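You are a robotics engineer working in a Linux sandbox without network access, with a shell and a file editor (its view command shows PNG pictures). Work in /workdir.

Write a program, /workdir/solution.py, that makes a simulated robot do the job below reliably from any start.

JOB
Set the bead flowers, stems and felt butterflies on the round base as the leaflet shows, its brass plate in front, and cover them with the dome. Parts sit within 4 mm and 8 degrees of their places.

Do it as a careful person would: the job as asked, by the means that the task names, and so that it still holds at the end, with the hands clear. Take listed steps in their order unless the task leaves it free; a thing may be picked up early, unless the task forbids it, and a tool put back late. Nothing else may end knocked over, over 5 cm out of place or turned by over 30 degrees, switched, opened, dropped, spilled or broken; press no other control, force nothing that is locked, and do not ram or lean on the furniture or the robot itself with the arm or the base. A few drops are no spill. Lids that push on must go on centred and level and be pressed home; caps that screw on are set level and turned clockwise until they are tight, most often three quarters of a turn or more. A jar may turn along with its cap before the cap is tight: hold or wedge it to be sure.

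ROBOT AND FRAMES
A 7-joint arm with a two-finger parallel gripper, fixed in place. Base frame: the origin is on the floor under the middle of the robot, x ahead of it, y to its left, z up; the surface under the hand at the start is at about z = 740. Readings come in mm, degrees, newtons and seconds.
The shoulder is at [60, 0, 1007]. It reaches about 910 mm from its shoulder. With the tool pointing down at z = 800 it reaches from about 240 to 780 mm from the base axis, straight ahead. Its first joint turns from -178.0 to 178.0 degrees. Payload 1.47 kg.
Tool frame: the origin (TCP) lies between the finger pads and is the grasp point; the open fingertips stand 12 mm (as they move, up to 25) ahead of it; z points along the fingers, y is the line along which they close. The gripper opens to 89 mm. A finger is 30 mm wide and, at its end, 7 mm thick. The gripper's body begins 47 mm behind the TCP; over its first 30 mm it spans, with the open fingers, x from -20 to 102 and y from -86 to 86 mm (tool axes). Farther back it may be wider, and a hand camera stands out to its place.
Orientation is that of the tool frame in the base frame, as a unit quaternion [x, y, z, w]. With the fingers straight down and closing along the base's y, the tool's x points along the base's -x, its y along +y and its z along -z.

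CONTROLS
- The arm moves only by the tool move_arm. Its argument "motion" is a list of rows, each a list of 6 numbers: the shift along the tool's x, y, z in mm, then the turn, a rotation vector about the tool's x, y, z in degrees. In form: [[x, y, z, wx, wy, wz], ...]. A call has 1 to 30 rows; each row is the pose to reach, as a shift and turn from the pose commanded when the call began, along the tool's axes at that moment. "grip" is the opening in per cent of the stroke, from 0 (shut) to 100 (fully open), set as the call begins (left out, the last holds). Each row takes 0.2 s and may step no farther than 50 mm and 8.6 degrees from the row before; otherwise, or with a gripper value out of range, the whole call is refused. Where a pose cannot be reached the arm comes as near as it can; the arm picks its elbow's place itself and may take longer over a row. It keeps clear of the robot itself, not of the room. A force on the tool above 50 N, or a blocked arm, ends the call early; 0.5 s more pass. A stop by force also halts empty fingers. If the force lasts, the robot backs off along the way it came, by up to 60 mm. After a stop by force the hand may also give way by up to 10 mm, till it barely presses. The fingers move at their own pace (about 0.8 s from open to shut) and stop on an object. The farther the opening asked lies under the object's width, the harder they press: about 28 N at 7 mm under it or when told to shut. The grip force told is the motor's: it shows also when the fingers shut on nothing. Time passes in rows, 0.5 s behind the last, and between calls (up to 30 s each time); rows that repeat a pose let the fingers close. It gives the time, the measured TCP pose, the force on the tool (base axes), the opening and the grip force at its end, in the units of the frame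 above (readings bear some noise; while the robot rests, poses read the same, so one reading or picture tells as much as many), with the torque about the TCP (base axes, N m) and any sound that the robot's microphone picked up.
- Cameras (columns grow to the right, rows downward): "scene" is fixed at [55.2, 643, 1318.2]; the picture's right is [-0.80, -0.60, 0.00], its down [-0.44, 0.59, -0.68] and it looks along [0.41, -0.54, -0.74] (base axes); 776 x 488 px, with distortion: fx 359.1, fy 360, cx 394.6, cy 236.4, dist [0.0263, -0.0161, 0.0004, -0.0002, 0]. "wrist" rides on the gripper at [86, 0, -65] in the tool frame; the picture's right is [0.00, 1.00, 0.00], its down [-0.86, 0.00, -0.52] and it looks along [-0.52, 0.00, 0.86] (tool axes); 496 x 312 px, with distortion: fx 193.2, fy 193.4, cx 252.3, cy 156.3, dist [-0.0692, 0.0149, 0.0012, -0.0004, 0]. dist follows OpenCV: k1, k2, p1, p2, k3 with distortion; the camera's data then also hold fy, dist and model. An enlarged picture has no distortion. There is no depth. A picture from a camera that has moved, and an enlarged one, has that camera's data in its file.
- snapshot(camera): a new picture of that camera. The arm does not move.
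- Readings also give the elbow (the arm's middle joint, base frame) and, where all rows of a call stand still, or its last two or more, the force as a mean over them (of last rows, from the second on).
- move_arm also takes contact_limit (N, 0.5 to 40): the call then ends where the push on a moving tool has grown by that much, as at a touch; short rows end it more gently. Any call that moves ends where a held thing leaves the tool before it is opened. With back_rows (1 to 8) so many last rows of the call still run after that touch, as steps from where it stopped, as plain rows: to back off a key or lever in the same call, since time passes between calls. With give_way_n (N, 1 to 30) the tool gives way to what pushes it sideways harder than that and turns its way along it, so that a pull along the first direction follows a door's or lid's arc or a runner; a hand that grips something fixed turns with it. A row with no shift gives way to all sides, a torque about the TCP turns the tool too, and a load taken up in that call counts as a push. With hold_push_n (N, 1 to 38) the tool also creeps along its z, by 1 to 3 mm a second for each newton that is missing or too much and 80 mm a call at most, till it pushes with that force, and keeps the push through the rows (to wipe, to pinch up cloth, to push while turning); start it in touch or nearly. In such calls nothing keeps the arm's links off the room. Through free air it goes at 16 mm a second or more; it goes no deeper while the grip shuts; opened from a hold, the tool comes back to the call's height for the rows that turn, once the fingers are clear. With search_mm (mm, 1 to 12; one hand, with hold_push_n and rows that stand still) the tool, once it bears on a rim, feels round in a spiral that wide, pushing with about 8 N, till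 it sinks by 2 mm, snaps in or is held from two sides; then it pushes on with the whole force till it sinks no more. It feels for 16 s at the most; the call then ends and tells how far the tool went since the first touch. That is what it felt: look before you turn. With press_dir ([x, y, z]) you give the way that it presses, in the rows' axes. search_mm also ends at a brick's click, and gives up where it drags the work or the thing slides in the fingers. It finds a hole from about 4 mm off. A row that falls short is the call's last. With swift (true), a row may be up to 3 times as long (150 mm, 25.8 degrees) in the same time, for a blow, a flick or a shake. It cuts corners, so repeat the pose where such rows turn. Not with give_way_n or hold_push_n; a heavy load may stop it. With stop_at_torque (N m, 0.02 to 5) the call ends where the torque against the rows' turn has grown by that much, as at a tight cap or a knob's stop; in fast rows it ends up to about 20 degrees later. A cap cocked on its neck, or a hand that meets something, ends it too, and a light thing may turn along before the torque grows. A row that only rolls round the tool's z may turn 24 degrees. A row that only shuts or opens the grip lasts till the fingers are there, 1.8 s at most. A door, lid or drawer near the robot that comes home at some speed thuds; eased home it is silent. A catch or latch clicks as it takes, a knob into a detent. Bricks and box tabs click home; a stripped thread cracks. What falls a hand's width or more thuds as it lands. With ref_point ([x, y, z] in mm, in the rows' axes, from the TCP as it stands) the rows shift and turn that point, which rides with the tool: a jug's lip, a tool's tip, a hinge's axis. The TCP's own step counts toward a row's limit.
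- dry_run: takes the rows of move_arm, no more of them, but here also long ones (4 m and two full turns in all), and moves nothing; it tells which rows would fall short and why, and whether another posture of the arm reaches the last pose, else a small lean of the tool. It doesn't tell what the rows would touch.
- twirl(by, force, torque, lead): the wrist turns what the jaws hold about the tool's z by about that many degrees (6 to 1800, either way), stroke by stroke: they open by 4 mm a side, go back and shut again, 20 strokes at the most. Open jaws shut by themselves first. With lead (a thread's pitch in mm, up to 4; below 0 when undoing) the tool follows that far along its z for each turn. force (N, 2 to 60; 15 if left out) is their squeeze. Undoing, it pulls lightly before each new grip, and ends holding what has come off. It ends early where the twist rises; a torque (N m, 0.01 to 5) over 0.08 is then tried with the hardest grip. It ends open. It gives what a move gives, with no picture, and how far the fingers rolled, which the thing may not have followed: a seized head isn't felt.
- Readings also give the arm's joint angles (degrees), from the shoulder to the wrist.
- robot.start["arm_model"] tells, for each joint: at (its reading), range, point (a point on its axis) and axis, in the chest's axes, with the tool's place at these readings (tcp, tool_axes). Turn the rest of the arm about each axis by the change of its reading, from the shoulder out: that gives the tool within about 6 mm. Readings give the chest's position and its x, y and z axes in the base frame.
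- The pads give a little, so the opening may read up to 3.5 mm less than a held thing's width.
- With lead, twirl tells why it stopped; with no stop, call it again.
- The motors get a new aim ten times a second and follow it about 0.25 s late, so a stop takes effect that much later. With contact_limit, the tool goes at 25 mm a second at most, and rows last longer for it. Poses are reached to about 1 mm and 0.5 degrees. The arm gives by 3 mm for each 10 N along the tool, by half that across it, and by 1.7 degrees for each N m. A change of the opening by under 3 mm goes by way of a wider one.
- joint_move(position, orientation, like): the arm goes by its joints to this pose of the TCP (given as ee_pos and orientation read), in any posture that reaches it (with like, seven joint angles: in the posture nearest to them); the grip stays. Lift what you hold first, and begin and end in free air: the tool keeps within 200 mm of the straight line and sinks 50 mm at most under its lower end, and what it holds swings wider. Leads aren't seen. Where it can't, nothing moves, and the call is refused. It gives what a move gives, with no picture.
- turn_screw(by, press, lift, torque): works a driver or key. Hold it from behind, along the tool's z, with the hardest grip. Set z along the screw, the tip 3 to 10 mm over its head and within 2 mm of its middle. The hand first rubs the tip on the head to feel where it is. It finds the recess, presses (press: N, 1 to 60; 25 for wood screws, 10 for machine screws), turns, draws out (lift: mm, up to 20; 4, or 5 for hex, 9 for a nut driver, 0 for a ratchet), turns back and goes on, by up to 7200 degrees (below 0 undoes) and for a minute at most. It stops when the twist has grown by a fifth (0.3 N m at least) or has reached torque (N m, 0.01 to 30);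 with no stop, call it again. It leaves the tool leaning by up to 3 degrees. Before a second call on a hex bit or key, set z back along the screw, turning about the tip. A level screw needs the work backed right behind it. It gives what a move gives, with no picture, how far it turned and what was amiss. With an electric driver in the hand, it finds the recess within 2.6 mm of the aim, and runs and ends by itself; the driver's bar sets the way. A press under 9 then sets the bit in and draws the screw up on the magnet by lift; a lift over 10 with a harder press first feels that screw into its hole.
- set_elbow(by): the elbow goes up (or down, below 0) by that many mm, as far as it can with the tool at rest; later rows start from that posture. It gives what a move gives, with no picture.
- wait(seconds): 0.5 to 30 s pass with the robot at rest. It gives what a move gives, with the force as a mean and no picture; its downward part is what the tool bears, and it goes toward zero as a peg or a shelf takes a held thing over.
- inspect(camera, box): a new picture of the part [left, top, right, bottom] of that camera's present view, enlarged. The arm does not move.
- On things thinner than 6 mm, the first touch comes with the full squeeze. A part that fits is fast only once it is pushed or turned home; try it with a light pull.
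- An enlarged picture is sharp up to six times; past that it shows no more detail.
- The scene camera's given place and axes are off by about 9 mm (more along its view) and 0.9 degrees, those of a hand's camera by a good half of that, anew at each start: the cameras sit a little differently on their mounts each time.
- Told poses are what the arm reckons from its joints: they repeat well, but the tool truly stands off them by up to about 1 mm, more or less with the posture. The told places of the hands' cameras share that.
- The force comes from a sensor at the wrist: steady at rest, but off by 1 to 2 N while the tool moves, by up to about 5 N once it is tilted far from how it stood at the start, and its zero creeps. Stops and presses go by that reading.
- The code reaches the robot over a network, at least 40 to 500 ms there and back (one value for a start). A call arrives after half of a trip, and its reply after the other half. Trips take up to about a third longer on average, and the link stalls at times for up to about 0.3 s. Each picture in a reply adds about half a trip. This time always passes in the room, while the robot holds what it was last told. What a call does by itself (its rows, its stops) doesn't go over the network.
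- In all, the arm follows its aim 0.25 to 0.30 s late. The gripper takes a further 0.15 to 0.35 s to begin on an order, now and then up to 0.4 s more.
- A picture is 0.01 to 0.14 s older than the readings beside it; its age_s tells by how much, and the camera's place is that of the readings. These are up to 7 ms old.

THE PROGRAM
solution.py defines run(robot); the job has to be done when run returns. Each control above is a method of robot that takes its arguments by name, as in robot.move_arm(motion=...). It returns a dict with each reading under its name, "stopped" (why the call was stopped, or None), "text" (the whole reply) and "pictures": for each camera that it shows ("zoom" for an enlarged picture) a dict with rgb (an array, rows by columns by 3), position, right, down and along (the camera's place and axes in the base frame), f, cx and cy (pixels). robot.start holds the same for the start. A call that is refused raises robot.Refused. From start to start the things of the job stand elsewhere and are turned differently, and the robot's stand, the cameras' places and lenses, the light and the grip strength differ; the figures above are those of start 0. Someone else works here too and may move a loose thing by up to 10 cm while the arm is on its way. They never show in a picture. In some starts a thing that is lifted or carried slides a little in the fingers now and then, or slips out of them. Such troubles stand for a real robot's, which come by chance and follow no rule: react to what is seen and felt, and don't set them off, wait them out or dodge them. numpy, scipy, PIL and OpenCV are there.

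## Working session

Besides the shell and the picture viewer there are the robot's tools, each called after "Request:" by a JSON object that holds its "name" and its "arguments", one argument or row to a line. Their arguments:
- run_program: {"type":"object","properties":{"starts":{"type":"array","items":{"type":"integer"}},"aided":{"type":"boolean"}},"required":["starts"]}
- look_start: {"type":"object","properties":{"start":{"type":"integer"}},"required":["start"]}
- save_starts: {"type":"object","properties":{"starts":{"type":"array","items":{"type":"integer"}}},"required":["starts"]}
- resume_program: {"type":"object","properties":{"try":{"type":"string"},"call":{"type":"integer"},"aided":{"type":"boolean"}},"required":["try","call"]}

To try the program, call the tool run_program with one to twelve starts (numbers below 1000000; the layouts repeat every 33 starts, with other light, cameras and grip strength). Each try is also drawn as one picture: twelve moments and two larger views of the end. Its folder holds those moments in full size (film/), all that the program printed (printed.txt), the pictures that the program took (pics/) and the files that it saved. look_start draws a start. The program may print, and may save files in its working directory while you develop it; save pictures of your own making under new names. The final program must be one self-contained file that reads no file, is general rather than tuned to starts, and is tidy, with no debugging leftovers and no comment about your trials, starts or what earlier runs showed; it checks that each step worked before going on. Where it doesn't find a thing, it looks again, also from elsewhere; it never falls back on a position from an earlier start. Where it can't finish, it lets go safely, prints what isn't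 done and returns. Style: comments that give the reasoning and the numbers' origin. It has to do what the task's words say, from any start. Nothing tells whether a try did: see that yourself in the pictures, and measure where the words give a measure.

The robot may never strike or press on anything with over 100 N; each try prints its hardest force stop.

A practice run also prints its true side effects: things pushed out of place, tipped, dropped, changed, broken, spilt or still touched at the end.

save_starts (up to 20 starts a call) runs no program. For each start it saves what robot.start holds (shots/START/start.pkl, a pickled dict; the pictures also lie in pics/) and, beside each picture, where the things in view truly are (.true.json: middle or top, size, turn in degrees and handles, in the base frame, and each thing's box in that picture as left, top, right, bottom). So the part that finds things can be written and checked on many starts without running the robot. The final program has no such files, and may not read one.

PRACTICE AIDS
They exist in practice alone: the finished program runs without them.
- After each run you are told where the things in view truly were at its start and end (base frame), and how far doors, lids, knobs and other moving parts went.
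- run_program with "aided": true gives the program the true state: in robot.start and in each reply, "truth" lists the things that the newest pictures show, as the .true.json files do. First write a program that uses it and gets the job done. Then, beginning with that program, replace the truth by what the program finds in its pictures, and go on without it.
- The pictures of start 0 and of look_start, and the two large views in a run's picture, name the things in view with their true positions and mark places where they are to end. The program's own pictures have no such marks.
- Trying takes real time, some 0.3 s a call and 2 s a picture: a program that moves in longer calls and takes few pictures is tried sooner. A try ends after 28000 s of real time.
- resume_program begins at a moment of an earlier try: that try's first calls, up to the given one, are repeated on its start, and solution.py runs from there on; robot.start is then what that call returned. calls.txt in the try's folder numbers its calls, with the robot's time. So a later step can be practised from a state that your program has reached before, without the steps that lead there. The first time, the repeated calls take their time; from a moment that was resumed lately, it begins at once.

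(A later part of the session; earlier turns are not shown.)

```bash
cd /workdir && cat src/p3d_room.py src/p3b_shapes.py; cat logw.py
```

```text
# ---------------------------------------------------------------------------------- clearance

def hand_boxes(opening):
    """The hand's half at y > 0 as boxes (low corner, high corner) in the tool frame.

    The task gives the fingers and the first 30 mm of the body; the rib on a finger's back, the second box,
    and the rest are read off the pictures.
    """
    tip, side = fingertip(opening), opening / 2
    return np.array([[(-15, side, tip - 42), (15, side + 8, tip)],
                     [(-6, side, tip - 42), (6, side + 15.5, tip - 7.5)],
                     [(-19, side - 6, -47), (19, side + 35, tip - 42)],
                     [(-21, 0, -80), (21, side + 42, -46)],
                     [(21, 0, -85), (105, 20, -44)],
                     [(-45, 0, -100), (60, 58, -80)],
                     [(-80, 0, -290), (60, 58, -100)]])


def finger_shape(opening):
    """The fingers in the tool frame, as pieces that hide whatever else is in the picture."""
    return [piece([np.array(list(product(*box.T))) * [1, side, 1]], 'black', 0, 0, anchor=MOUNT.p, trust=0)
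            for box in hand_boxes(opening)[:3] for side in (1, -1)]


def way_out(tool):
    """The steepest direction along which the fingers pass what is between them."""
    return unit(UP - tool.R[2, 1] * tool.R[:, 1])


def gap(boxes, points):
    """Least distance from the points to the boxes; below 0 inside."""
    beyond = np.maximum(boxes[:, :1] - points, points - boxes[:, 1:])
    return float((np.linalg.norm(np.maximum(beyond, 0), axis=2) + np.minimum(beyond.max(2), 0)).min(initial=99))


def hand_gap(tool, opening, points):
    points = tool.inverse().at(points[np.linalg.norm(points - tool.p, axis=1) < 320])
    points[:, 1] = np.abs(points[:, 1])
    return gap(hand_boxes(opening), points)


def hand_face(*openings):
    """Points on those faces of the hand's boxes that look toward the fingertips, at each of these openings."""
    boxes = np.concatenate([hand_boxes(opening) for opening in openings])
    shares = np.array(list(product(np.linspace(0, 1, 5), (0, 1), [1])))
    half = (boxes[:, :1] + shares * (boxes[:, 1:] - boxes[:, :1])).reshape(-1, 3)
    return np.r_[half, half * [1, -1, 1]]


# In the board's frame, measured in pictures. The pegs hold a butterfly's mouth 14 mm over the felt.
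PEGS = np.array([(x, y, z) for x, y in ((-175, 105), (-230, 0), (-290, 105)) for z in (5, 12, 19, 25)], float)
PEG_HEIGHT, RACK_HEIGHT, BOARD_THICKNESS = 14., 16., 10.


class Room:
    """Tells how far the hand, and what it holds, stays from the other things as they were last seen."""

    def __init__(self, board, leaflet, base, others):
        self.from_board, self.base, self.felt = board.inverse(), base, base.p[2] - (BASE_Z - BOARD_Z)
        # A leaflet that was not seen may stand anywhere from 6 mm behind the board, and up to 110 mm aside.
        self.half_leaflet = 217 if leaflet else 320
        leaflet = leaflet or board @ Pose(vec(0, 171, -BOARD_THICKNESS), UPRIGHT)
        # Its face, and the prop that comes down from the top to 193 mm behind the lower edge.
        card = [(x, y, z) for x in np.linspace(-self.half_leaflet, self.half_leaflet, 27) for z in range(0, 271, 18)
                for y in (.56 * z - 4, 193 - .17 * z)]
        self.from_leaflet = leaflet.inverse()
        self.points = np.concatenate([leaflet.at(card), board.at(PEGS)]
                                     + [part.pose.at(part.body) for part in others if part.pose])

    def on_table(self, points):
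        """Tells the points over the board or the table round it, but not those on the leaflet with its pictures."""
        x, y, _ = np.moveaxis(self.from_board.at(points), -1, 0)
        aside, behind, _ = np.moveaxis(self.from_leaflet.at(points), -1, 0)
        return (np.abs(x) < 520) & (np.abs(y) < 290) & ((behind < 20) | (np.abs(aside) > self.half_leaflet + 20))

    def floor(self, points):
        """Height of what lies under the points: the base's platform or ledge, a rack, the table or the felt."""
        radius = np.linalg.norm((points - self.base.p)[:, :2], axis=1)
        x, y, _ = self.from_board.at(points).T
        rack = (np.abs(y + 95) < 12.5) & ((np.abs(x + 205) < 67.5) | (np.abs(x - 215) < 77.5))
        places = [radius < 87, radius < 102, rack, (np.abs(x) > 372) | (np.abs(y) > 167)]
        heights = [self.base.p[2], self.base.p[2] - LEDGE_DROP, self.felt + RACK_HEIGHT, self.felt - BOARD_THICKNESS]
        return np.select(places, heights, self.felt)

    def headroom(self, points):
        return float((points[:, 2] - self.floor(points)).min())

    def sunk(self, part, pose):
        """How far the part would reach into the floor. Racks and edges are left out, since a pin may be in or by them."""
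        points = pose.at(part.body)
        lowest = points[points[:, 2].argmin()]
        in_hole = part.has_pin and any(norm((lowest - self.base.at(hole))[:2]) < 8 for hole in HOLES.values())
        return self.floor(lowest + ring(16)).min() - HOLE_DEPTH * (in_hole and pose.tilt < 25) - lowest[2]

    def bears(self, spot):
        """Whether something that stands up from the felt lies close under the spot."""
        around = spot + np.r_[ring(10), ring(25)]
        tops = np.r_[self.points, np.c_[around[:, :2], self.floor(around)]]
        below = spot[2] - tops[:, 2]
        return bool(((np.linalg.norm((tops - spot)[:, :2], axis=1) < 26) & (0 < below) & (below < 25)
                     & (tops[:, 2] > self.felt + 5)).any())

    def open_round(self, spot):
        """How far from the spot, up to 100 mm, nothing stands and the floor stays level."""
        level = self.floor(spot[None])[0]
        uneven = [radius for radius in range(10, 100, 10) if (self.floor(spot + ring(radius, n=48)) != level).any()]
        return min(np.linalg.norm((self.points - spot)[:, :2], axis=1).min(), *uneven, 100)

    def hand_headroom(self, tool, *openings):
        return self.headroom(tool.at(hand_face(*openings)))

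    def hand_gap(self, tool, opening):
        return hand_gap(tool, opening, self.points)

    def part_gap(self, part, pose):
        return gap(part.boxes, pose.inverse().at(self.points[np.linalg.norm(self.points - pose.p, axis=1) < 230]))

    def hides(self, eye, point):
        """Whether something stands in the line of sight, other than right by the point."""
        sight = unit(eye - point)
        along = (self.points - point) @ sight
        aside = np.linalg.norm(np.cross(self.points - point, sight), axis=1)
        return bool(((along > 10) & (along < norm(eye - point)) & (aside < 12)).any())

    def price(self, tool, opening, rise, shut=None, short=0.):
        """Price of working at a pose that the hand comes down to from rise mm above; infinite if it cannot.

        The fingers shut there to the width shut, and the hand may stay short mm above the pose.
        """
        lacking = max(.8 - self.hand_headroom(tool, opening, shut or opening), 0)
        price = np.inf if lacking > short else max(strain(tool), strain(tool.shifted(rise * UP)))
        if price == np.inf:
            return price
        least = min(self.hand_gap(tool.shifted(up * way_out(tool)), opening) for up in (lacking, 20, 45, 80))
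        # Room to spare counts up to 15 mm.
        return price + 12 / min(least, 15) + lacking / 5 if least >= 1 else np.inf


# ---------------------------------------------------------------------------------- shapes

# Hue, its half width, least and most saturation of each material, with the grey felt as white point.
COLOURS = {
    'red': (-4, 13, .33, 2), 'pink': (-29, 17, .27, 2), 'yellow': (49, 10, .42, 2), 'green': (130, 45, .28, 2),
    'blue': (-148, 30, .26, 2), 'purple': (-75, 30, .19, 2), 'orange': (37, 22, .5, 2),
    'blue patch': (-161, 13, .24, .6), 'purple patch': (-57, 17, .17, .46), 'orange patch': (51, 12, .42, 2),
    'brass': (39, 14, .48, 2), 'walnut': (21, 9, .13, .6), 'felt': (0, 360, -1, .16)}


def likeness(view, colour):
    """Picture of how much each pixel is of that colour. Only its differences count, 1 being a full step."""
    if colour not in view.maps:
        hue, saturation, value = cv2.split(cv2.cvtColor(view.smooth, cv2.COLOR_RGB2HSV))
        saturation = saturation * value / (value + 5)  # the grain in dark places is no colour
        if colour in ('white', 'black'):
            like = np.log2(value + 5) * (1.5 if colour == 'white' else -1) - 4 * saturation
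        else:
            middle, half, least, most = COLOURS[colour]
            margins = (half - np.abs(wrap(hue - middle))) / 8, (saturation - least) / .14, (most - saturation) / .14
            like = np.clip(np.minimum.reduce(margins) + .5, 0, 1)
        view.maps[colour] = like.astype(np.float32)
    return view.maps[colour]


# A shape is a list of convex pieces. band is how far a piece's colour reaches in from its outline, samples
# how many places of the outline are looked at, and of two pieces that with the nearer anchor hides the other.
# trust weighs its edges in a fit (at 0 it only hides others), and what lies under the height sunk is not seen.
Piece = namedtuple('Piece', 'points colour band samples anchor trust sunk')


def piece(points, colour, band, samples, anchor=None, trust=1.):
    points = np.concatenate(points)
    return Piece(points, colour, band, samples, points.mean(0) if anchor is None else anchor, trust, -np.inf)


def placed(shape, pose, trust):
    return [one._replace(points=pose.at(one.points), anchor=pose.at(one.anchor), trust=trust) for one in shape]


def turned(profile, colour, band, samples, **more):
    """Piece that is round about the z axis, from (radius, height) pairs."""
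    return piece([ring(radius, z, 36 if radius > 8 else 20) for radius, z in profile], colour, band, samples, **more)


def flower_shape(colour):
    """Origin at the pin's foot."""
    return [turned([(6, 16), (14.6, 20), (14.6, 25), (8.5, 30), (1.5, 32)], colour, 3, 60),
            turned([(2.3, 0), (2.9, .6), (2.9, 16)], 'brass', 1.5, 50)]


def stem_shape(length, bead):
    """Origin at the foot."""
    return [turned([(2.3, 0), (2.9, .6), (2.9, length - 23)], 'brass', 1.5, 70),
            turned([(5.2, length - 23), (6.7, length - 20), (6.7, length - 14), (5.7, length - 11.5)], bead, 2, 24,
                   trust=1. if bead == 'green' else .5),
            turned([(2.9, length - 11.5), (2.9, length - .8), (2.1, length)], 'brass', 1.5, 24)]


# Outlines in the wing's plane, which rises by 27 degrees: (out from the body, toward the head).
WINGS = ([(3.5, 3), (5, .5), (10, -.8), (16, -1), (22, .3), (27, 3.5), (31, 9), (33.5, 15), (34, 20), (32.5, 22.8),
          (29, 23.8), (24, 22.8), (17, 19), (10, 13), (5, 7.5)],
         [(3.3, -2), (8, -1), (15, -2), (22, -4), (26, -7.5), (27.8, -12), (27.5, -17), (25, -21), (20, -23),
          (14, -22), (8, -17), (4, -10)])
PATCHES = ([(10.1, 5.6), (13.1, 4.4), (17.6, 4.3), (21.4, 5.2), (23.8, 7.2), (25.5, 10.2), (26.2, 14.5), (25.2, 16.8),
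            (22.3, 17.3), (18.7, 16), (14.5, 12.4), (10.9, 8.3)],
           [(8.1, -6.3), (10.5, -5.8), (16.2, -7.2), (19.4, -8.4), (20.8, -11), (20.8, -15), (19.3, -17.6),
            (16.5, -18.3), (13, -16.8), (10, -13.4), (8.2, -9)])


def butterfly_shape(colour):
    """Origin in the socket's mouth, the head toward y."""
    pieces = [turned([(5.7, 0), (6.8, 2), (6.8, 9), (6, 11)], 'brass', 1.5, 40),
              piece([ring(r, y, 12)[:, [0, 2, 1]] + 17.7 * UP for r, y in ((1.5, -17), (4.7, -9), (4.7, 9), (2.8, 16))],
                    'black', 1.5, 16, trust=.3)]
    for side in (1, -1):
        out, up = vec(side * .891, 0, .454), vec(-side * .454, 0, .891)
        for wing, patch in zip(WINGS, PATCHES):
            wing, patch = (np.array(flat) @ [out, [0, 1, 0]] + 19.65 * UP for flat in (wing, patch))
            pieces += [piece([wing - .6 * up, wing - 3.2 * up], colour, 5, 16, anchor=wing.mean(0), trust=.3),
                       piece([patch], colour + ' patch', 1.5, 20, anchor=wing.mean(0) + .1 * up)]
    return pieces


# The dome is known by its knob; the origin is in the middle of the glass's rim.
KNOB = [turned([(10.5, 140.5), (13.9, 146), (13.9, 157), (12.7, 161)], 'walnut', 3, 60)]
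# The board's felt, and the base's rim, brass plate and holes. The first two are less exact marks than the holes.
FELT = [piece([[(x, y, 0) for x in (-362, 362) for y in (-157, 157)]], 'felt', 6, 160)]
RIM = [turned([(98, -30), (100, -28), (100, -10), (98, -8)], 'walnut', 5, 90, anchor=-500 * UP, trust=.03)]
PLATE = [piece([[(x, y, .3) for x in (-18, 18) for y in (-79, -71)]], 'brass', 2, 30, trust=.1)]
# The leaflet is an A3 card that leans back by 30 degrees; the origin is in the middle of its lower edge.
LEAFLET = [piece([[(x, y, z) for x in (-210, 210) for y, z in ((0, 2), (148, 259))]], 'white', 6, 200)]
HOLE = [turned([(3.1, 0)], 'black', 1.5, 16)]

SEEN = .3  # support from which a thing counts as seen; other things of its colour reach about that
Outline = namedtuple('Outline', 'piece points pixels normals scale')


def outlines(shape, pose, view):
    """The visible outline of each piece: points of the shape, their pixels, outward normals and pixels per mm."""
    found, covers = [], []
    for one in sorted(shape, key=lambda one: norm(pose.at(one.anchor) - view.eye.p)):
        corners = view.project(pose.at(one.points))
        loop = cv2.convexHull(corners.astype(np.float32), returnPoints=False)[:, 0]
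        if len(loop) < 3:
            continue
        sides = corners[np.roll(loop, -1)] - corners[loop]
        normals = unit(sides[:, ::-1] * [1, -1])
        if one.trust:
            # Half the samples go by length and half by corner, so that the ends of a thin rod count too.
            lengths = np.linalg.norm(sides, axis=1)
            lengths = lengths / lengths.sum() + 1 / len(loop)
            along = (np.arange(one.samples) + .5) / one.samples * lengths.sum()
            side = np.searchsorted(np.cumsum(lengths), along)
            share = ((np.cumsum(lengths)[side] - along) / lengths[side])[:, None]
            points = share * one.points[loop[side]] + (1 - share) * one.points[np.roll(loop, -1)[side]]
            world = pose.at(points)
            pixels, scale = view.project(world), view.f[0] / np.maximum(view.depth(world), 1)
            free = view.inside(pixels, 3) & (view.depth(world) > 30) & (points[:, 2] > one.sunk)
            for starts, outward in covers:
                free &= ((pixels[:, None] - starts) * outward).sum(-1).max(1) > .4 * scale
            if free.any():
                found.append(Outline(one, points[free], pixels[free], normals[side][free], scale[free]))
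        covers.append((corners[loop], normals))
    return found


def across(line, offsets):
    """Pixels along the outline's normals, at offsets in mm: (points, offsets, 2)."""
    return line.pixels[:, None] + line.normals[:, None] * (line.scale[:, None] * offsets)[..., None]


def supports(shape, pose, view, shifts):
    """Share of the shape's outline, 0 to 1, at which the picture steps from the piece's colour to another.

    There is one value for each of the (n, 2) shifts of the outline, in pixels.
    """
    total, count = np.zeros(len(shifts)), 0
    for line in outlines(shape, pose, view):
        depths = np.array([-1, -.5, .5, 1]) * max(line.piece.band, 2 / line.scale.mean())
        probes = across(line, depths).reshape(-1, 2) + shifts[:, None]
        values = view.sample(likeness(view, line.piece.colour), probes).reshape(len(shifts), -1, 4)
        total += np.clip(values @ [.5, .5, -.5, -.5], -.3, 1).sum(1)
        count += len(line.points)
    # A shape that is mostly off the picture must not score by the little that shows.
    return total / max(count, .3 * sum(one.samples for one in shape if one.trust))


def support(shape, pose, view):
    return float(supports(shape, pose, view, np.zeros((1, 2)))[0])


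def edges(shape, pose, view, reach):
    """Seeks the true outline within reach mm of the shape's: points, their pixels, normals per mm and weights."""
    found = []
    for line in outlines(shape, pose, view):
        pitch = max(.5 / line.scale.mean(), reach / 30)
        band, span = max(int(line.piece.band / pitch), 3), max(int(reach / pitch), 3)
        offsets = np.arange(-span - band, span + band + 1) * pitch
        probes = across(line, offsets)
        sums = np.cumsum(view.sample(likeness(view, line.piece.colour), probes), axis=1)
        step = np.clip((2 * sums[:, band:-band] - sums[:, :-2 * band] - sums[:, 2 * band:]) / band, 0, 1)
        # The colour's step picks the edge; the steepest change of light places it, without the colour's bias.
        slope = np.linalg.norm(np.gradient(view.sample(view.smooth, probes), axis=1), axis=2)[:, band:-band]
        offsets = offsets[band:-band]
        merit = step ** 2 * (slope + .3 * slope.max(1, keepdims=True)) * np.exp(-.5 * (offsets / offsets[-1]) ** 2)
        best = merit.argmax(1)
        near = merit ** 3 * (np.abs(np.arange(len(offsets)) - best[:, None]) <= 2)
        offset = near @ offsets / (near.sum(1) + 1e-12)
        weight = np.clip(2 * step[np.arange(len(best)), best] - .3, 0, 1) * line.piece.trust
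        found.append((line.points, line.pixels + line.normals * (offset * line.scale)[:, None],
                      line.normals / line.scale[:, None], weight))
    return [np.concatenate(column) for column in zip(*found)]


def fit(shape, pose, views, slack, reach=4., frame=None):
    """The pose near the given one at which the shape's outline lies on the edges in the views.

    slack is the doubt in the given pose: three shifts and three turns in frame (by default the base
    frame's axes at the shape's origin). The search narrows from reach mm to 1.
    """
    frame = frame or Pose(pose.p, np.eye(3))
    local, slack = frame.inverse() @ pose, np.maximum(vec(slack), 1e-3)

    def moved(x):
        return frame @ Pose(x[:3], rot(x[3:6])) @ local

    x = np.zeros(7)  # the last is by how much blur and thresholds swell the outline
    prior = np.diag(1 / vec(slack, .2) ** 2)
    for width in np.geomspace(reach, 1, 3 + int(2 * np.log2(reach))):
        seen = [(view, *columns) for view in views if (columns := edges(shape, moved(x), view, width))]
        if not seen:
            break

        def misfit(y):
            place = moved(y)
            return np.concatenate([((view.project(place.at(points)) - pixels) * normals).sum(1) + y[6]
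                                   for view, points, pixels, normals, _ in seen])

        errors = misfit(x)
        slopes = np.stack([(misfit(x + .01 * unit_step) - errors) / .01 for unit_step in np.eye(7)], 1)
        trust, change = np.concatenate([weights for *_, weights in seen]), np.zeros(7)
        for _ in range(6):
            # Neighbouring edges err alike, so each counts as if it were good to 0.6 mm only.
            weights = trust / (1 + ((errors + slopes @ change) / (.3 * width)) ** 2) / .6 ** 2
            change = -np.linalg.solve(slopes.T * weights @ slopes + prior, slopes.T @ (weights * errors) + prior @ x)
        x = x + change
    return Pose(moved(x).p, trued(moved(x).R))


def best_shift(shape, pose, view, half):
    """(support, pose) after the best level shift by up to half mm."""
    moves, middle = grid(0, half, max(half / 6, 1)).reshape(-1, 3), pose.at(shape[0].points.mean(0))
    scores = supports(shape, pose, view, view.project(middle + moves) - view.project(middle))
    return scores.max(), pose.shifted(moves[scores.argmax()])


def triangulate(points, poses, views):
    """The one pose that shows the points in each view where that view's own pose shows them."""
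    def moved(x):
        return Pose(poses[0].p + x[:3], rot(x[3:]) @ poses[0].R)

    def misfit(x):
        # The weak pull toward the first pose settles a round part's turn about its own axis.
        return np.concatenate([x / 30] + [(view.project(moved(x).at(points)) - view.project(pose.at(points))).ravel()
                                          for pose, view in zip(poses, views)])

    return moved(least_squares(misfit, np.zeros(6)).x)


import pickle as _pk, time as _tm, os as _os, traceback as _tb
import builtins as _b
_print=_b.print
_F=open('trace.txt','w')
def _P(*a,**k):
    _print(*a,file=_F); _F.flush()
def print(*a,**k):
    _P(*a)
    if str(a[0])[:1].isupper(): _print(*a)
_NAMES=dict(red='red bead flower',yellow='yellow bead flower',pink='pink bead flower',short='short brass stem',medium='medium brass stem',long='long brass stem',orange='orange felt butterfly',blue='blue felt butterfly',purple='purple felt butterfly',dome='clear display dome',base='round walnut base')
class _Log:
    """development only: records every reply"""
    def __init__(s,r):
        s._r=r; s.start=r.start; s.Refused=r.Refused; s.L=[('start',{},r.start)]; s.fits=[]
    def __getattr__(s,n):
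        f=getattr(s._r,n)
        def g(**k):
            o=f(**k); s.L.append((n,k,o)); i=len(s.L)-1
            for p in o.get('pictures',{}).values(): p['call']=i
            if n=='move_arm': o=dict(o); s.L[-1]=(n,k,dict(o,pictures={}))
            if n not in('snapshot','inspect','dry_run'):
                _P(f"  [{i}] {n[:4]} {len(k.get('motion',[]))} t={o['time']} p={o['ee_pos']} F={o['contact_force']} w={o['gripper_width']} j={[round(x) for x in o['joint angles']]}",*[f'{a}={b if not isinstance(b,float) else round(b,1)}' for a,b in k.items() if a not in('motion','position','orientation','like')],o['stopped'] or '')
                if o['stopped'] and 'contact_limit' not in k: _P('     TEXT',o['text'][:400].replace('\n',' | '))
            else: _P(f'  [{i}] pic')
            return o
        return g
    def save(s):
        _pk.dump(s.L,open('log.pkl','wb')); _pk.dump(s.fits,open('fits.pkl','wb')); _pk.dump(_STATES,open('states.pkl','wb'))
_vi=View.__init__
def _vinit(self,picture,*a,**k):
    _vi(self,picture,*a,**k); self.call=picture.get('call',0); self.args=(a,k)
View.__init__=_vinit
_fit=fit
def fit(shape,pose,views,*a,**k):
    out=_fit(shape,pose,views,*a,**k)
    import sys
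    who=sys._getframe(1).f_code.co_name
    if who in('fit','settle'): who+='_'+sys._getframe(2).f_code.co_name.strip('<>')
    _R.fits.append((who,[tuple(p) for p in shape],tuple(pose),tuple(out),[(v.call,v.args) for v in views]))
    return out
_STATES={}
def _state(j):
    T=lambda p: None if p is None else tuple(p)
    return dict(leaflet=T(j.leaflet),am=j.robot.start['arm_model'],base=T(j.base),board=T(j.board),me=j.arm.mount_error,gains=j.arm.gains,lens={k:v for k,v in j.arm.lens.items()},parts=[(T(p.pose),p.done) for p in j.parts],load=j.load and j.parts.index(j.load),held=T(j.held),skew=j.skew,pose=T(j.arm.pose),hold=getattr(j,'hold',None) and tuple(j.hold))
def _hook(name):
    f=getattr(Job,name)
    def g(self,*a,**k):
        n=len(_R.L)-1+_OFF; _STATES[n]=_state(self); _P(f'== {name} {a[0] if a else ""} after call {n}')
        return f(self,*a,**k)
    setattr(Job,name,g)
for _n in ('set_part','recover','turn_base','review'):
    if hasattr(Job,_n): _hook(_n)
_OFF=0
_ji=Job.__init__
def _jinit(self,robot):
    global _OFF
    S=None
    if robot.start['time']>0:
        run_,n=open('/workdir/resume.txt').read().split(); _OFF=int(n)
        import glob as _g
        S=_pk.load(open(_g.glob(f'/workdir/runs/{run_}*')[0]+'/states.pkl','rb'))[_OFF]
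        robot.start=dict(robot.L[0][2]); 
        if 'ee_pos' not in robot.start: robot.start=dict(robot._r.wait(seconds=.5)); _OFF+=1
        robot.start['pictures']={'wrist':S['lens']}; robot.start['arm_model']=S.get('am') or _pk.load(open('/workdir/arm.pkl','rb'))[1]
    _ji(self,robot)
    if S:
        P=lambda t: None if t is None else Pose(*t)
        self.leaflet=P(S.get('leaflet'))
        self.base,self.board,self.held,self.skew=P(S['base']),P(S['board']),P(S['held']),S['skew']
        self.arm.mount_error,self.arm.gains,self.arm.pose=S['me'],S['gains'],P(S['pose'])
        for p,(q,d) in zip(self.parts,S['parts']): p.pose,p.done=P(q),d
        self.load=None if S['load'] is None else self.parts[S['load']]
        if S.get('hold'): self.hold=Hold(*S['hold'])
Job.__init__=_jinit
_run=run
def run(robot):
    global _R
    _R=r=_Log(robot)
    try: _run(r)
    except Exception: _P(_tb.format_exc()); raise
    finally: r.save()
# --- drop hook: /workdir/drops.txt holds "<number of parts to drop> <seed> [names]"
import random as _rnd
_send=Arm.send
_DROP={}
def _jinit2(self,robot,_ji=Job.__init__):
    global _JOB
    _ji(self,robot); _JOB=self
    try: words=open('/workdir/drops.txt').read().split()
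    except OSError: words=[]
    if words:
        g=_rnd.Random(int(words[1])+int(robot.start['pictures']['wrist']['rgb'].sum()))
        for n in g.sample(words[2:] or [p.name for p in self.parts[:-1]],int(words[0])): _DROP[n]=[g.uniform(15,200),0.]
        _P('DROP plan',_DROP)
Job.__init__=_jinit2
def _dsend(self,poses,opening=None,**o):
    part=_JOB.load; d=part and _DROP.get(part.name)
    if d and opening is None:
        last=self.pose.p
        for i,q in enumerate(poses):
            d[1]+=norm(q.p-last); last=q.p
            if d[1]>d[0]:
                del _DROP[part.name]
                s=_send(self,poses[:i+1],None,**o)
                _send(self,[self.pose],min(self.opening+8,OPEN)); _send(self,[self.pose],0)
                _P('DROP',part,'at',self.pose.p.round(),'board',_JOB.board.inverse().at(self.pose.p).round())
                return 'the held thing left the tool'
    return _send(self,poses,opening,**o)
Arm.send=_dsend
```

```bash
cd /workdir && cat src/p3c_search.py; cat t35.py t40.py t41.py dv.py; ls runs | tail -20
```

```text
# ---------------------------------------------------------------------------------- the things of the job

STEM_LENGTHS = dict(short=51.5, medium=75.5, long=99.5)
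SOCKET_DEPTH = 11.
UPRIGHT = np.eye(3)

# The ways in which a fallen part can rest, as turns from upright: the faces of its hull that hold its middle.
FALLEN = dict(flower=[(56, 0, 0), (90, 0, 0), (180, 0, 0)], stem=[(87, 0, 0)], dome=[],
              butterfly=[(59, 0, 0), (-61, 0, 0), (0, 52, 0), (0, -52, 0), (180, 0, 0)])


class Part:
    """A thing to be set. Its colour is centred on the point spot and covers about radius mm round it."""

    def __init__(self, name, kind, shape, colour, spot, radius, stem=None):
        self.name, self.kind, self.shape, self.colour, self.stem = name, kind, shape, colour, stem
        self.spot, self.radius = spot * UP, radius
        self.points = np.concatenate([one.points for one in shape])
        self.has_pin = kind in ('flower', 'stem')
        self.pose = None  # where it was last seen
        self.failed = []  # the tool's poses at grips that came to nothing
        self.barred = []  # the ways in which it is not to be pushed
        self.tries, self.done = 0, False
        # Points on its surface, at most some 12 mm apart, and boxes round it: both for keeping clear.
        if kind == 'dome':
            glass = [(91, z) for z in range(0, 101, 12)] + [(86, 112), (76, 122), (64, 129), (50, 133), (35, 135)]
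            self.body = np.concatenate([self.points[::3]] + [ring(r, z, 48) for r, z in glass])
        else:
            self.body = np.concatenate([self.points[::2]] + [ring(2.9, z, 4) for z in np.arange(0, spot, 6)])
        clouds = [self.body] if kind == 'dome' else [one.points for one in shape]
        self.boxes = np.array([(cloud.min(0), cloud.max(0)) for cloud in clouds])

    def __str__(self):
        return 'the dome' if self.kind == 'dome' else f'the {self.name} {self.kind}'

    def shape_at(self, pose):
        """A pin that stands may have its foot hidden in a hole."""
        if self.has_pin and pose.tilt < 25:
            return [one._replace(sunk=HOLE_DEPTH + .5) for one in self.shape]
        return self.shape

    def support(self, pose, view):
        return support(self.shape_at(pose), pose, view)

    def fit(self, pose, views, shift, tilt, reach=4.):
        """Fits about the spot. Of the turns, that about the own axis is only told for a butterfly."""
        spin = tilt * (self.kind == 'butterfly')
        if self.kind in ('dome', 'flower') and pose.tilt < 15:
            # These right themselves, and their round heads tell no tilt.
            pose, tilt = Pose(pose.at(self.spot) - self.spot, UPRIGHT), 0
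        frame = Pose(pose.at(self.spot), pose.R)
        return fit(self.shape_at(pose), pose, views, (shift, shift, shift, tilt, tilt, spin), reach, frame)

    def align(self, pose, view, half, yaws):
        """(support, pose) after the best of these turns about the vertical and level shifts by up to half mm."""
        if self.kind != 'butterfly' and not 15 < pose.tilt < 165:
            yaws = [0]
        spot, shape = pose.at(self.spot), self.shape_at(pose)
        return max((best_shift(shape, pose.turned(rz(yaw), spot), view, half) for yaw in yaws), key=first)

    def settle(self, pose, view):
        """(support, pose) after a fit to one view, which keeps the spot's height since it cannot tell distance."""
        tilt = 3 * (self.kind != 'dome')
        pose = fit(self.shape_at(pose), pose, [view], (4, 4, 0, tilt, tilt, 8), 4, Pose(pose.at(self.spot), UPRIGHT))
        return self.support(pose, view), pose


def leaflet_parts():
    """The parts in the order of the leaflet's steps 2 to 7."""
    flowers = [Part(name, 'flower', flower_shape(name), name, 25, 14) for name in ('red', 'yellow', 'pink')]
    stems = [Part(name, 'stem', stem_shape(length, bead), bead, length - 17, 6)
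             for (name, length), bead in zip(STEM_LENGTHS.items(), ('green', 'white', 'black'))]
    butterflies = [Part(name, 'butterfly', butterfly_shape(name), name, 26, 24, stem)
                   for name, stem in zip(('orange', 'blue', 'purple'), stems)]
    return flowers + stems + butterflies + [Part('dome', 'dome', KNOB, 'walnut', 152, 13)]


def find_board(view, base):
    """Pose of the felt, with y pointing away from the robot: the best of all rectangles near the base."""
    step, best = 5, (0, None)
    points = grid(vec(base.p[:2], BOARD_Z), 650, step)
    pixels = view.project(points)
    felt = (view.sample(likeness(view, 'felt'), pixels) - .5) * view.inside(pixels)
    around, out = grid(0, 420, step), bearing(base.p - SHOULDER)
    for yaw in np.arange(out - 180, out, 3):
        beyond = (np.abs(around @ rz(yaw))[..., :2] - FELT[0].points.max(0)[:2]).max(-1)
        border = -np.sign(beyond) * (np.abs(beyond) < 25)
        score = cv2.filter2D(felt.astype(np.float32), -1, border / np.abs(border).sum())
        cell = np.unravel_index(score.argmax(), score.shape)
        if score[cell] > best[0]:
            best = score[cell], Pose(points[cell], rz(yaw))
    return best[1] and fit(FELT, best[1], [view], (20, 20, 0, 0, 0, 4), reach=16)


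def find_leaflet(view, board):
    """Pose of the leaflet, which stands on the table close behind the board; None if it is not clearly seen."""
    guesses = [board @ Pose(vec(x, y, -BOARD_THICKNESS), rz(yaw))
               for x, y, yaw in product(range(-120, 121, 12), range(170, 221, 7), (-4, 0, 4))]
    pose = max(guesses, key=lambda guess: support(LEAFLET, guess, view))
    pose = fit(LEAFLET, pose, [view], (10, 10, 0, 0, 0, 3), reach=8)
    return pose if support(LEAFLET, pose, view) > 1.5 * SEEN else None


def blobs(view, part, centre, half, room):
    """Points at centre's height, behind which the picture shows a patch of the part's colour and size."""
    step, radius = 2, part.radius
    points = grid(centre, half, step)
    pixels = view.project(points)
    seen = view.inside(pixels) & (view.depth(points) > 40) & room.on_table(points)
    like = cv2.filter2D(view.sample(likeness(view, part.colour), pixels), -1, disc(step, radius))
    # A patch stands out from both sides in every direction, which a mere edge does not.
    beside = [np.roll(like, cells, (0, 1)) for cells in np.rint(ring((2 * radius + 3) / step, n=8)[:, :2]).astype(int)]
    score = (like - np.sort(beside, axis=0)[4:7].mean(0)) * seen
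    # Black and white patches are many, so more of them are followed up.
    return [points[cell] for cell in peaks(score, radius // step + 3, 12 if part.kind == 'stem' else 4, .06)]


def resting(part, axes, eye, point, room):
    """The poses with these axes in which the part rests on something, its spot on the line from eye through point."""
    def at(height):
        return Pose(eye + (point - eye) * (height + lift[2] - eye[2]) / (point[2] - eye[2]) - lift, axes)

    lift, fallen = axes @ part.spot, axes[2, 2] < .99
    for floor in (room.base.p[2], room.felt):
        if fallen:
            height = floor - (part.points @ axes[2]).min()
        elif floor > room.felt:
            height = floor - HOLE_DEPTH * part.has_pin - LEDGE_DROP * (part.kind == 'dome')
        else:
            height = floor + PEG_HEIGHT * (part.kind == 'butterfly')
        if norm((at(height).at(part.spot) - room.base.p)[:2]) < 90:
            break
    # What has fallen may also have come to lie on a rack or on another part.
    raised = [at(height + up) for up in (16, 32) if fallen]
    return [at(height)] + [pose for pose in raised if room.bears(pose.at(part.spot))]


def search(part, views, centre, half, room):
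    """Poses, standing or fallen, in which the views seem to show the part: (support, pose), best first."""
    stances = [UPRIGHT] + [rot(turn) for turn in FALLEN[part.kind]]
    yaws, guesses = range(0, 360, 6 if part.kind == 'stem' else 12), []
    for view in views:
        for blob in blobs(view, part, vec(centre[:2], room.felt + .7 * part.spot[2]), half, room):
            guesses += [(*part.align(pose, view, .6 * part.radius, yaws), view)
                        for axes in stances for pose in resting(part, axes, view.eye.p, blob, room)]
    found = [part.settle(pose, view) for _, pose, view in ranked(guesses)[:10]]
    # From above, a fallen part may look much like a standing one; standing is the likelier.
    return ranked((score * (1 if pose.tilt < 15 else .9), pose) for score, pose in found)


def rethink(part, pose, views, room):
    """Of all the ways in which the part may lie with its spot about where the pose has it, the best borne out.

    One view often fits two stances, such as a flower's from above and below. Several views also tell the
    height, and so rule out the stances that would reach into the floor.
    """
    def merit(pose, half):
        seen = np.mean([best_shift(part.shape_at(pose), pose, view, half)[0] for view in views])
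        if part.kind == 'flower':
            # A pin may be hard to see in front of the head; but the head has to fit in every view.
            seen = (seen + min(best_shift(part.shape[:1], pose, view, half)[0] for view in views)) / 2
        return seen - max(room.sunk(part, pose) - 2 - half, 0) / 10

    spot, stances = pose.at(part.spot), []
    for turn in [(0, 0, 0)] + FALLEN[part.kind]:
        yaws = range(0, 360 if turn[0] % 180 or part.kind == 'butterfly' else 1, 6 if part.kind == 'stem' else 12)
        stances.append([Pose(spot - axes @ part.spot, axes) for axes in (rz(yaw) @ rot(turn) for yaw in yaws)])
    if part.kind == 'butterfly':
        # Its socket may have been matched, and yet not its turn about that.
        stances.append([pose @ Pose(0 * UP, rz(spin)) for spin in range(0, 360, 12)])
    elif part.kind == 'stem':
        # The bare rod looks the same end for end, and a black bead is much like a shadow.
        stances.append([pose.turned(rz(180), pose.at((part.spot - 6 * UP) / 2))])
    guesses = ranked(best for poses in stances for best in ranked((merit(guess, 3), guess) for guess in poses)[:2])
    fits = [part.fit(part.fit(guess, views, 5, 8, 8), views, 2, 3) for _, guess in guesses[:6]]
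    return ranked([(merit(pose, 0) + .04, pose)] + [(merit(other, 0), other) for other in fits])[0][1]
from dv import *
def lastfit(run,calls,name):
    j,L,F=job_at(run,calls[-1]); part=[p for p in j.parts if p.name==name][0]
    f=[f for f in F if f[0]=='fit_examine' and [c for c,_ in f[4]]==calls][0]
    return j,L,part,Pose(*f[3]),views_of(L,f[4])
def plan(j,part):
    room=j.room(part); t0=time.time()
    p,g=j.best_grip(part,part.pose,room); r=j.rescue_grip(part,room)
    print('   best',round(p,1),'rescue',r and (r.hold.width,round(tool_yaw((part.pose@r.tool).R)),round(tool_lean((part.pose@r.tool).R)),r.tool.inverse().at(r.hold.point).round(1)))
    if p>14 and not r:
        P=j.pushes(part,room)
        for m,shift in enumerate(P):
            price,tool=j.pusher(part,shift,room)
            if price<np.inf: print('   push',m,shift.round(),round(price,1),round(tool_lean(tool.R))); break
        else: print('   no push of',len(P))
    print('   t',round(time.time()-t0,1))
import re
def calls_before(run,pat):
    T=open(glob.glob(f'runs/{run}')[0]+'/trace.txt').read().split('\n'); i=[i for i,l in enumerate(T) if l.startswith(pat)][0]
    return [int(re.match(r'  \[(\d+)\] pic',l)[1]) for l in T[:i] if re.match(r'  \[(\d+)\] pic',l)][-2:]
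if __name__=='__main__':
  for run,name,pat in (('019_start46','long','examine the long stem [0.53'),('019_start47','orange','examine the orange butterfly [0.58'),('019_start44','orange','examine the orange butterfly [0.8  0.48'),('019_start35','short','examine the short stem [0.92 0.85] [303.6'),('019_start36','medium','examine the medium stem [0.95 0.94'),('019_start46','medium','plan the medium stem 18.13'),('019_start44','short','examine the short stem [0.85 0.91'),('019_start47','medium','examine the medium stem [0.78 0.91')):
    calls=calls_before(run,pat); j,L,part,pose,views=lastfit(run,calls,name); t0=time.time()
    new=rethink(part,pose,views,j.room()); t=truth(L,calls[-1])[name]
    print(run,part,[round(part.support(pose,v),2) for v in views],'->',[round(part.support(new,v),2) for v in views],new.p.round(),round(new.tilt),'truth',t['centre'],t['tilt'],round(time.time()-t0,1))
    part.pose=new; j.load=None; plan(j,part)
from t35 import *
for run,name,pat in (('021_start75','orange','examine the orange butterfly [0.78 0.78]'),('021_start79','purple','examine the purple butterfly [0.66 0.65]'),('021_start80','orange','examine the orange butterfly [0.75 0.75]'),('021_start76','pink','examine the pink flower [0.8 0.9]')):
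    calls=calls_before(run,pat); j,L,part,pose,views=lastfit(run,calls,name)
    part.pose=rethink(part,pose,views,j.room()); j.load=None; print(run,part.pose.p.round(),round(part.pose.tilt),j.board.inverse().at(part.pose.p).round()); plan(j,part)
# unfold plans
for run,call in (('021_start72',563),('021_start74',93),('021_start76',609),('021_start76',234)):
    j,L,F=job_at(run,call); steps=[]; t0=time.time()
    j.arm.go=lambda *a,**k: None
    j.arm.by_joints=lambda p,q: steps.append((p.p.round().astype(int).tolist(),round(j.clearance(j.room(),p,j.arm.opening))))
    print(run,j.arm.pose.p.round(),j.arm.pose_at(j.arm.joints).p.round(),j.load); j.unfold(); print('  ',steps,round(time.time()-t0,1))
from t35 import *
run,name,pat='021_start79','purple','examine the purple butterfly [0.66 0.65]'
calls=calls_before(run,pat); j,L,part,pose,views=lastfit(run,calls,name); part.pose=pose; j.load=None; room=j.room(part)
print(j.board.inverse().at(j.leaflet.p), truth(L,calls[-1])[name])
for shift in j.pushes(part,room):
    body, way = part.pose.at(part.body), unit(shift); why={}
    for lean, turn in product((0, -15, 15, -30, 30, -45, -60), range(0, 360, 30)):
        axes = tool_axes(bearing(way) + turn, lean)
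        tip = vec(part.pose.at(.85 * part.spot)[:2], body[:, 2].min() + 3 + 15 * abs(axes[2, 0]))
        tool = Pose(tip - fingertip(0) * axes[:, 2], axes)
        while hand_gap(tool, 0, body) < 3: tool = tool.shifted(-3 * way)
        r='ok'
        for share in (0,1,.33,.67):
            t=tool.shifted(share*shift)
            if strain(t)==np.inf: r='reach';break
            if .8-room.hand_headroom(t,0)>2: r='floor';break
            if room.price(t,0,30,short=2)==np.inf: r='gap';break
        why[r]=why.get(r,0)+1
    print((shift@j.board.R).round(),why,body[:,2].min().round())
"""dev helpers: load the source parts into one namespace"""
import pickle,glob,sys,time
exec(''.join(open(f).read() for f in sorted(glob.glob('/workdir/src/p*.py'))))
from tg import tile
NAMES=dict(red='red bead flower',yellow='yellow bead flower',pink='pink bead flower',short='short brass stem',medium='medium brass stem',long='long brass stem',orange='orange felt butterfly',blue='blue felt butterfly',purple='purple felt butterfly',dome='clear display dome',base='round walnut base',board='grey bead board')
def load(run): return pickle.load(open(glob.glob(f'/workdir/runs/{run}/log.pkl')[0],'rb'))
def pic(o): return o['pictures'].get('zoom') or o['pictures']['wrist']
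def truth(L,upto=None):
    T={}
    for n,k,o in L[:upto]:
        for t in o.get('truth') or []: T[t['name']]=t
    return {k:T[v] for k,v in NAMES.items() if v in T}
def bgr(rgb,gamma=1.): return (255*np.clip(rgb/255.,0,1)**gamma).astype(np.uint8)[...,::-1].copy()
LEN=dict(short=51.5,medium=75.5,long=99.5); BEAD=dict(short='green',medium='white',long='black')
SH={**{k:flower_shape(k) for k in('red','yellow','pink')},**{k:stem_shape(LEN[k],BEAD[k]) for k in LEN},**{k:butterfly_shape(k) for k in('blue','purple','orange')},'dome':KNOB,'base':RIM+PLATE,'board':FELT}
def tpose(t,k): return Pose(vec(t['centre'][:2],{'base':780,'board':750}.get(k,t['foot_top_z'][0])),rz(t['yaw']))
def draw(view,items,scale=1,crop=None,text=''):
    im=cv2.resize(bgr(view.rgb*110/max(np.median(view.rgb),20),.8),None,fx=scale,fy=scale,interpolation=cv2.INTER_CUBIC); A=[]
    for shape,pose,*col in items:
        for l in outlines(shape,pose,view):
            for p in l.pixels: q=(p+.5)*scale-.5; A.append(q); cv2.circle(im,(int(q[0]*8),int(q[1]*8)),6,col[0] if col else (0,255,0),-1,cv2.LINE_AA,3)
    if crop and A:
        c=(np.min(A,0)+np.max(A,0))/2; im=cv2.getRectSubPix(im,crop,tuple(np.round(c)))
    im=im[::-1,::-1].copy(); cv2.putText(im,text,(2,12),0,.4,(0,255,255)); return im
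class _Rb:
    Refused=RuntimeError
def job_at(run,call):
    """Job as it was at a saved state"""
    r=glob.glob(f'/workdir/runs/{run}*')[0]; S=pickle.load(open(r+'/states.pkl','rb')); S=S[max(k for k in S if k<=call)]
    L=pickle.load(open(r+'/log.pkl','rb')); rb=_Rb(); rb.start=dict([o for n,k,o in L[:call+1] if 'ee_pos' in o][-1],pictures={'wrist':S['lens']}); rb.start.setdefault('stopped',None); rb.start['arm_model']=L[0][2].get('arm_model') or S['am']
    j=Job(rb); P=lambda t: None if t is None else Pose(*t)
    j.base,j.board=P(S['base']),P(S['board']); j.arm.mount_error,j.arm.gains=S['me'],S['gains']
    for p,(q,d) in zip(j.parts,S['parts']): p.pose,p.done=P(q),d
    j.leaflet=P(S.get('leaflet'))
    if not j.leaflet:
        for _,_,o in L:
            for l in o.get('truth') or []:
                if 'leaflet' in l['name']: j.leaflet=Pose(vec((vec(l['centre'])-96.5*heading(l['yaw']+90))[:2],740),rz(l['yaw']))
    j.held=P(S['held']); j.load=None if S['load'] is None else j.parts[S['load']]; j.hold=S['hold'] and Hold(*S['hold']); j.skew=S['skew']
    return j,L,pickle.load(open(r+'/fits.pkl','rb'))
def views_of(L,vs): return [View(pic(L[c][2]),*a,**k) for c,(a,k) in vs]
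020_start67
020_start69
020_start71
021_start72
021_start73
021_start74
021_start75
021_start76
021_start77
021_start79
021_start80
022_start74
023_start72
023_start74
023_start75
023_start76
023_start77
023_start79
023_start80
023_start81
```

```bash
cd /workdir && grep -n -v '^  \[' runs/023_start74/trace.txt | awk '/purple/{c++} c>0' | grep -v "^.*base \|review" | tail -90 | cut -c1-170 | head -60; echo; grep -n -v '^  \[' runs/023_start77/trace.txt | grep -i "orange" | head -50 | cut -c1-170
```

```text
817:DROP the blue butterfly at [304. 511. 879.] board [-119.   15.  129.]
818:Trouble: a move ended early (the held thing left the tool)
819:== recover  after call 580
822:== set_part the blue butterfly after call 582
826:unseen the blue butterfly 0.12
835:candidate the blue butterfly [326.6 533.5 754.4] 55
843:examine the blue butterfly [0.81 0.77] [328.3 533.7 752.4] 50.5 -54.9
844:plan the blue butterfly inf
845:grip the blue butterfly 50.5 yaw -141 lean 0 own -50 [10.5 -0.  19.5]
849:beside the blue butterfly 0.84 [ 0.04 -0.06  0.04] 50.5
852:put down the blue butterfly [186. 649. 750.] 0 -8.0
865:examine the blue butterfly [0.85 0.83] [185.8 649.  748.4] 0.3 -81.3
866:plan the blue butterfly 3.62
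867:grip the blue butterfly 61.5 yaw 9 lean 22 own 22 [-7.  0. 13.]
872:beside the blue butterfly 0.83 [0.06 0.02 0.08] 0.5
879:held the blue butterfly 0.82 moved [ 0.68  0.18 -0.89] rot [-0.1 -0.7 -0.1]
883:stem the medium stem 0.81 [-1.12 -0.16 -0.41]
886:held the blue butterfly 0.85 moved [ 0.1  -0.03 -0.04] rot [-0.1  0.1  0.1]
887:stem the medium stem 0.87 [-1.11 -0.2  -0.39]
890:enter the blue butterfly 0 5.0 [-0.2 -0.7  0.8]
892:seat the blue butterfly [0.  0.  0.5] [-0.2 -0.5  0.9]
900:examine the blue butterfly [0.85 0.85] [361.  450.9 827.2] 2.0 -44.7
903:check the blue butterfly 0.95 [ 3.   1.9 -1.3] [-0.8  1.9  0.2]
904:grip the blue butterfly 61.5 yaw 45 lean 22 own 24 [-7.  0. 13.]
909:beside the blue butterfly 0.81 [-0.12  0.09  0.45] 1.8
913:seat the blue butterfly [0.  0.  0.5] [ 0.  -0.3  0.7]
921:examine the blue butterfly [0.87 0.85] [359.  450.  827.7] 0.3 -45.3
924:check the blue butterfly 0.24 [ 0.2  0.5 -0.8] [ 0.3 -0.  -0.4]
925:== set_part the purple butterfly after call 657
931:examine the purple butterfly [0.87 0.84] [328.2 612.7 762.2] 0.4 -44.8
932:plan the purple butterfly 3.04
933:grip the purple butterfly 61.5 yaw 45 lean 22 own 22 [-7.  0. 13.]
939:beside the purple butterfly 0.81 [0.01 0.08 0.13] 0.4
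948:DROP the purple butterfly at [370. 550. 878.] board [-100.   89.  128.]
949:Trouble: a move ended early (the held thing left the tool)
950:== recover  after call 675
953:== set_part the purple butterfly after call 677
956:elsewhere the purple butterfly 0.44 [396.1 595.5 752.7] 44
961:examine the purple butterfly [0.85 0.78] [396.9 592.9 752.7] 54.1 26.3
962:plan the purple butterfly inf
963:grip the purple butterfly 50.5 yaw -73 lean -27 own -77 [ 6.   0.  17.5]
969:beside the purple butterfly 0.83 [-0.08  0.08  0.15] 54.0
972:Trouble: there is no free place for the purple butterfly
973:== recover  after call 690
976:Trouble in getting clear: there is no free place for the purple butterfly
977:== recover  after call 692
980:Trouble in getting clear: there is no free place for the purple butterfly
981:== recover  after call 694
984:Trouble in getting clear: there is no free place for the purple butterfly
985:== set_part the purple butterfly after call 696
986:Trouble: there is no free place for the purple butterfly
987:== recover  after call 696
990:Trouble in getting clear: there is no free place for the purple butterfly
991:== recover  after call 698
994:Trouble in getting clear: there is no free place for the purple butterfly
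995:== recover  after call 700
998:Trouble in getting clear: there is no free place for the purple butterfly
999:== set_part the purple butterfly after call 702
1000:Trouble: there is no free place for the purple butterfly
1001:== recover  after call 702

1:DROP plan {'purple': [116.55541725500272, 0.0], 'orange': [195.13212861681788, 0.0], 'pink': [132.56366247426593, 0.0], 'short': [157.5296957431341, 0.0], 'yellow': [15
38:survey the orange butterfly 0.72 [319.6 763.4 764.9] 1
623:== set_part the orange butterfly after call 445
632:examine the orange butterfly [0.84 0.84] [319.4 764.2 764. ] 0.9 -45.1
633:plan the orange butterfly 8.79
634:grip the orange butterfly 61.5 yaw 45 lean 34 own 33 [-7.  0. 13.]
640:beside the orange butterfly 0.77 [-0.21 -0.2   0.47] 0.9
647:DROP the orange butterfly at [389. 666. 903.] board [-172.   84.  153.]
652:== set_part the orange butterfly after call 466
656:unseen the orange butterfly 0.2
666:candidate the orange butterfly [377.7 656.4 785.4] 176
673:examine the orange butterfly [0.78 0.79] [376.6 656.5 783.8] 174.7 -89.3
674:plan the orange butterfly inf
675:nudge the orange butterfly [ 28. -28.   0.] 4.5 45 15
689:examine the orange butterfly [0.5  0.75] [382.  655.  783.4] 175.4 -88.9
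690:plan the orange butterfly inf
691:nudge the orange butterfly [-21.  21.   0.] 8.2 -195 -45
701:elsewhere the orange butterfly 0.68 [381.8 655.6 785.4] 176
708:examine the orange butterfly [0.79 0.76] [381.7 655.1 783.2] 175.4 -103.9
709:plan the orange butterfly inf
710:nudge the orange butterfly [-21.  21.   0.] 7.8 -195 -45
718:elsewhere the orange butterfly 0.68 [382.  655.5 785.4] 176
725:examine the orange butterfly [0.76 0.78] [381.8 654.9 783.3] 175.3 -102.1
726:plan the orange butterfly inf
727:nudge the orange butterfly [-21.  21.   0.] 7.6 -195 -45
735:elsewhere the orange butterfly 0.68 [381.5 655.6 785.4] 177
742:examine the orange butterfly [0.79 0.77] [381.7 655.1 783.1] 175.4 -104.5
743:plan the orange butterfly inf
744:nudge the orange butterfly [-21.  21.   0.] 7.8 -195 -45
752:elsewhere the orange butterfly 0.67 [381.8 655.6 785.4] 176
759:examine the orange butterfly [0.78 0.78] [381.8 654.9 783.3] 175.7 -105.7
760:plan the orange butterfly inf
761:nudge the orange butterfly [-21.  21.   0.] 7.8 -195 -45
767:Trouble: the orange butterfly cannot be taken so that it can be set
770:== set_part the orange butterfly after call 557
775:examine the orange butterfly [0.8  0.78] [382.  654.9 783.9] 175.2 -91.8
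776:plan the orange butterfly inf
777:nudge the orange butterfly [-21.  21.   0.] 7.5 -195 -45
785:elsewhere the orange butterfly 0.68 [381.9 655.7 785.4] 177
792:examine the orange butterfly [0.77 0.78] [381.8 654.7 783.4] 175.3 -101.4
793:plan the orange butterfly inf
794:nudge the orange butterfly [-21.  21.   0.] 7.5 -195 -45
802:elsewhere the orange butterfly 0.67 [381.7 655.6 785.4] 177
809:examine the orange butterfly [0.78 0.77] [381.9 654.8 783.7] 175.6 -101.8
810:plan the orange butterfly inf
811:nudge the orange butterfly [-21.  21.   0.] 7.7 -195 -45
819:elsewhere the orange butterfly 0.67 [381.9 655.8 785.4] 176
826:examine the orange butterfly [0.78 0.78] [381.9 654.8 783.5] 175.0 -97.5
827:plan the orange butterfly inf
828:nudge the orange butterfly [-21.  21.   0.] 7.5 -195 -45
```

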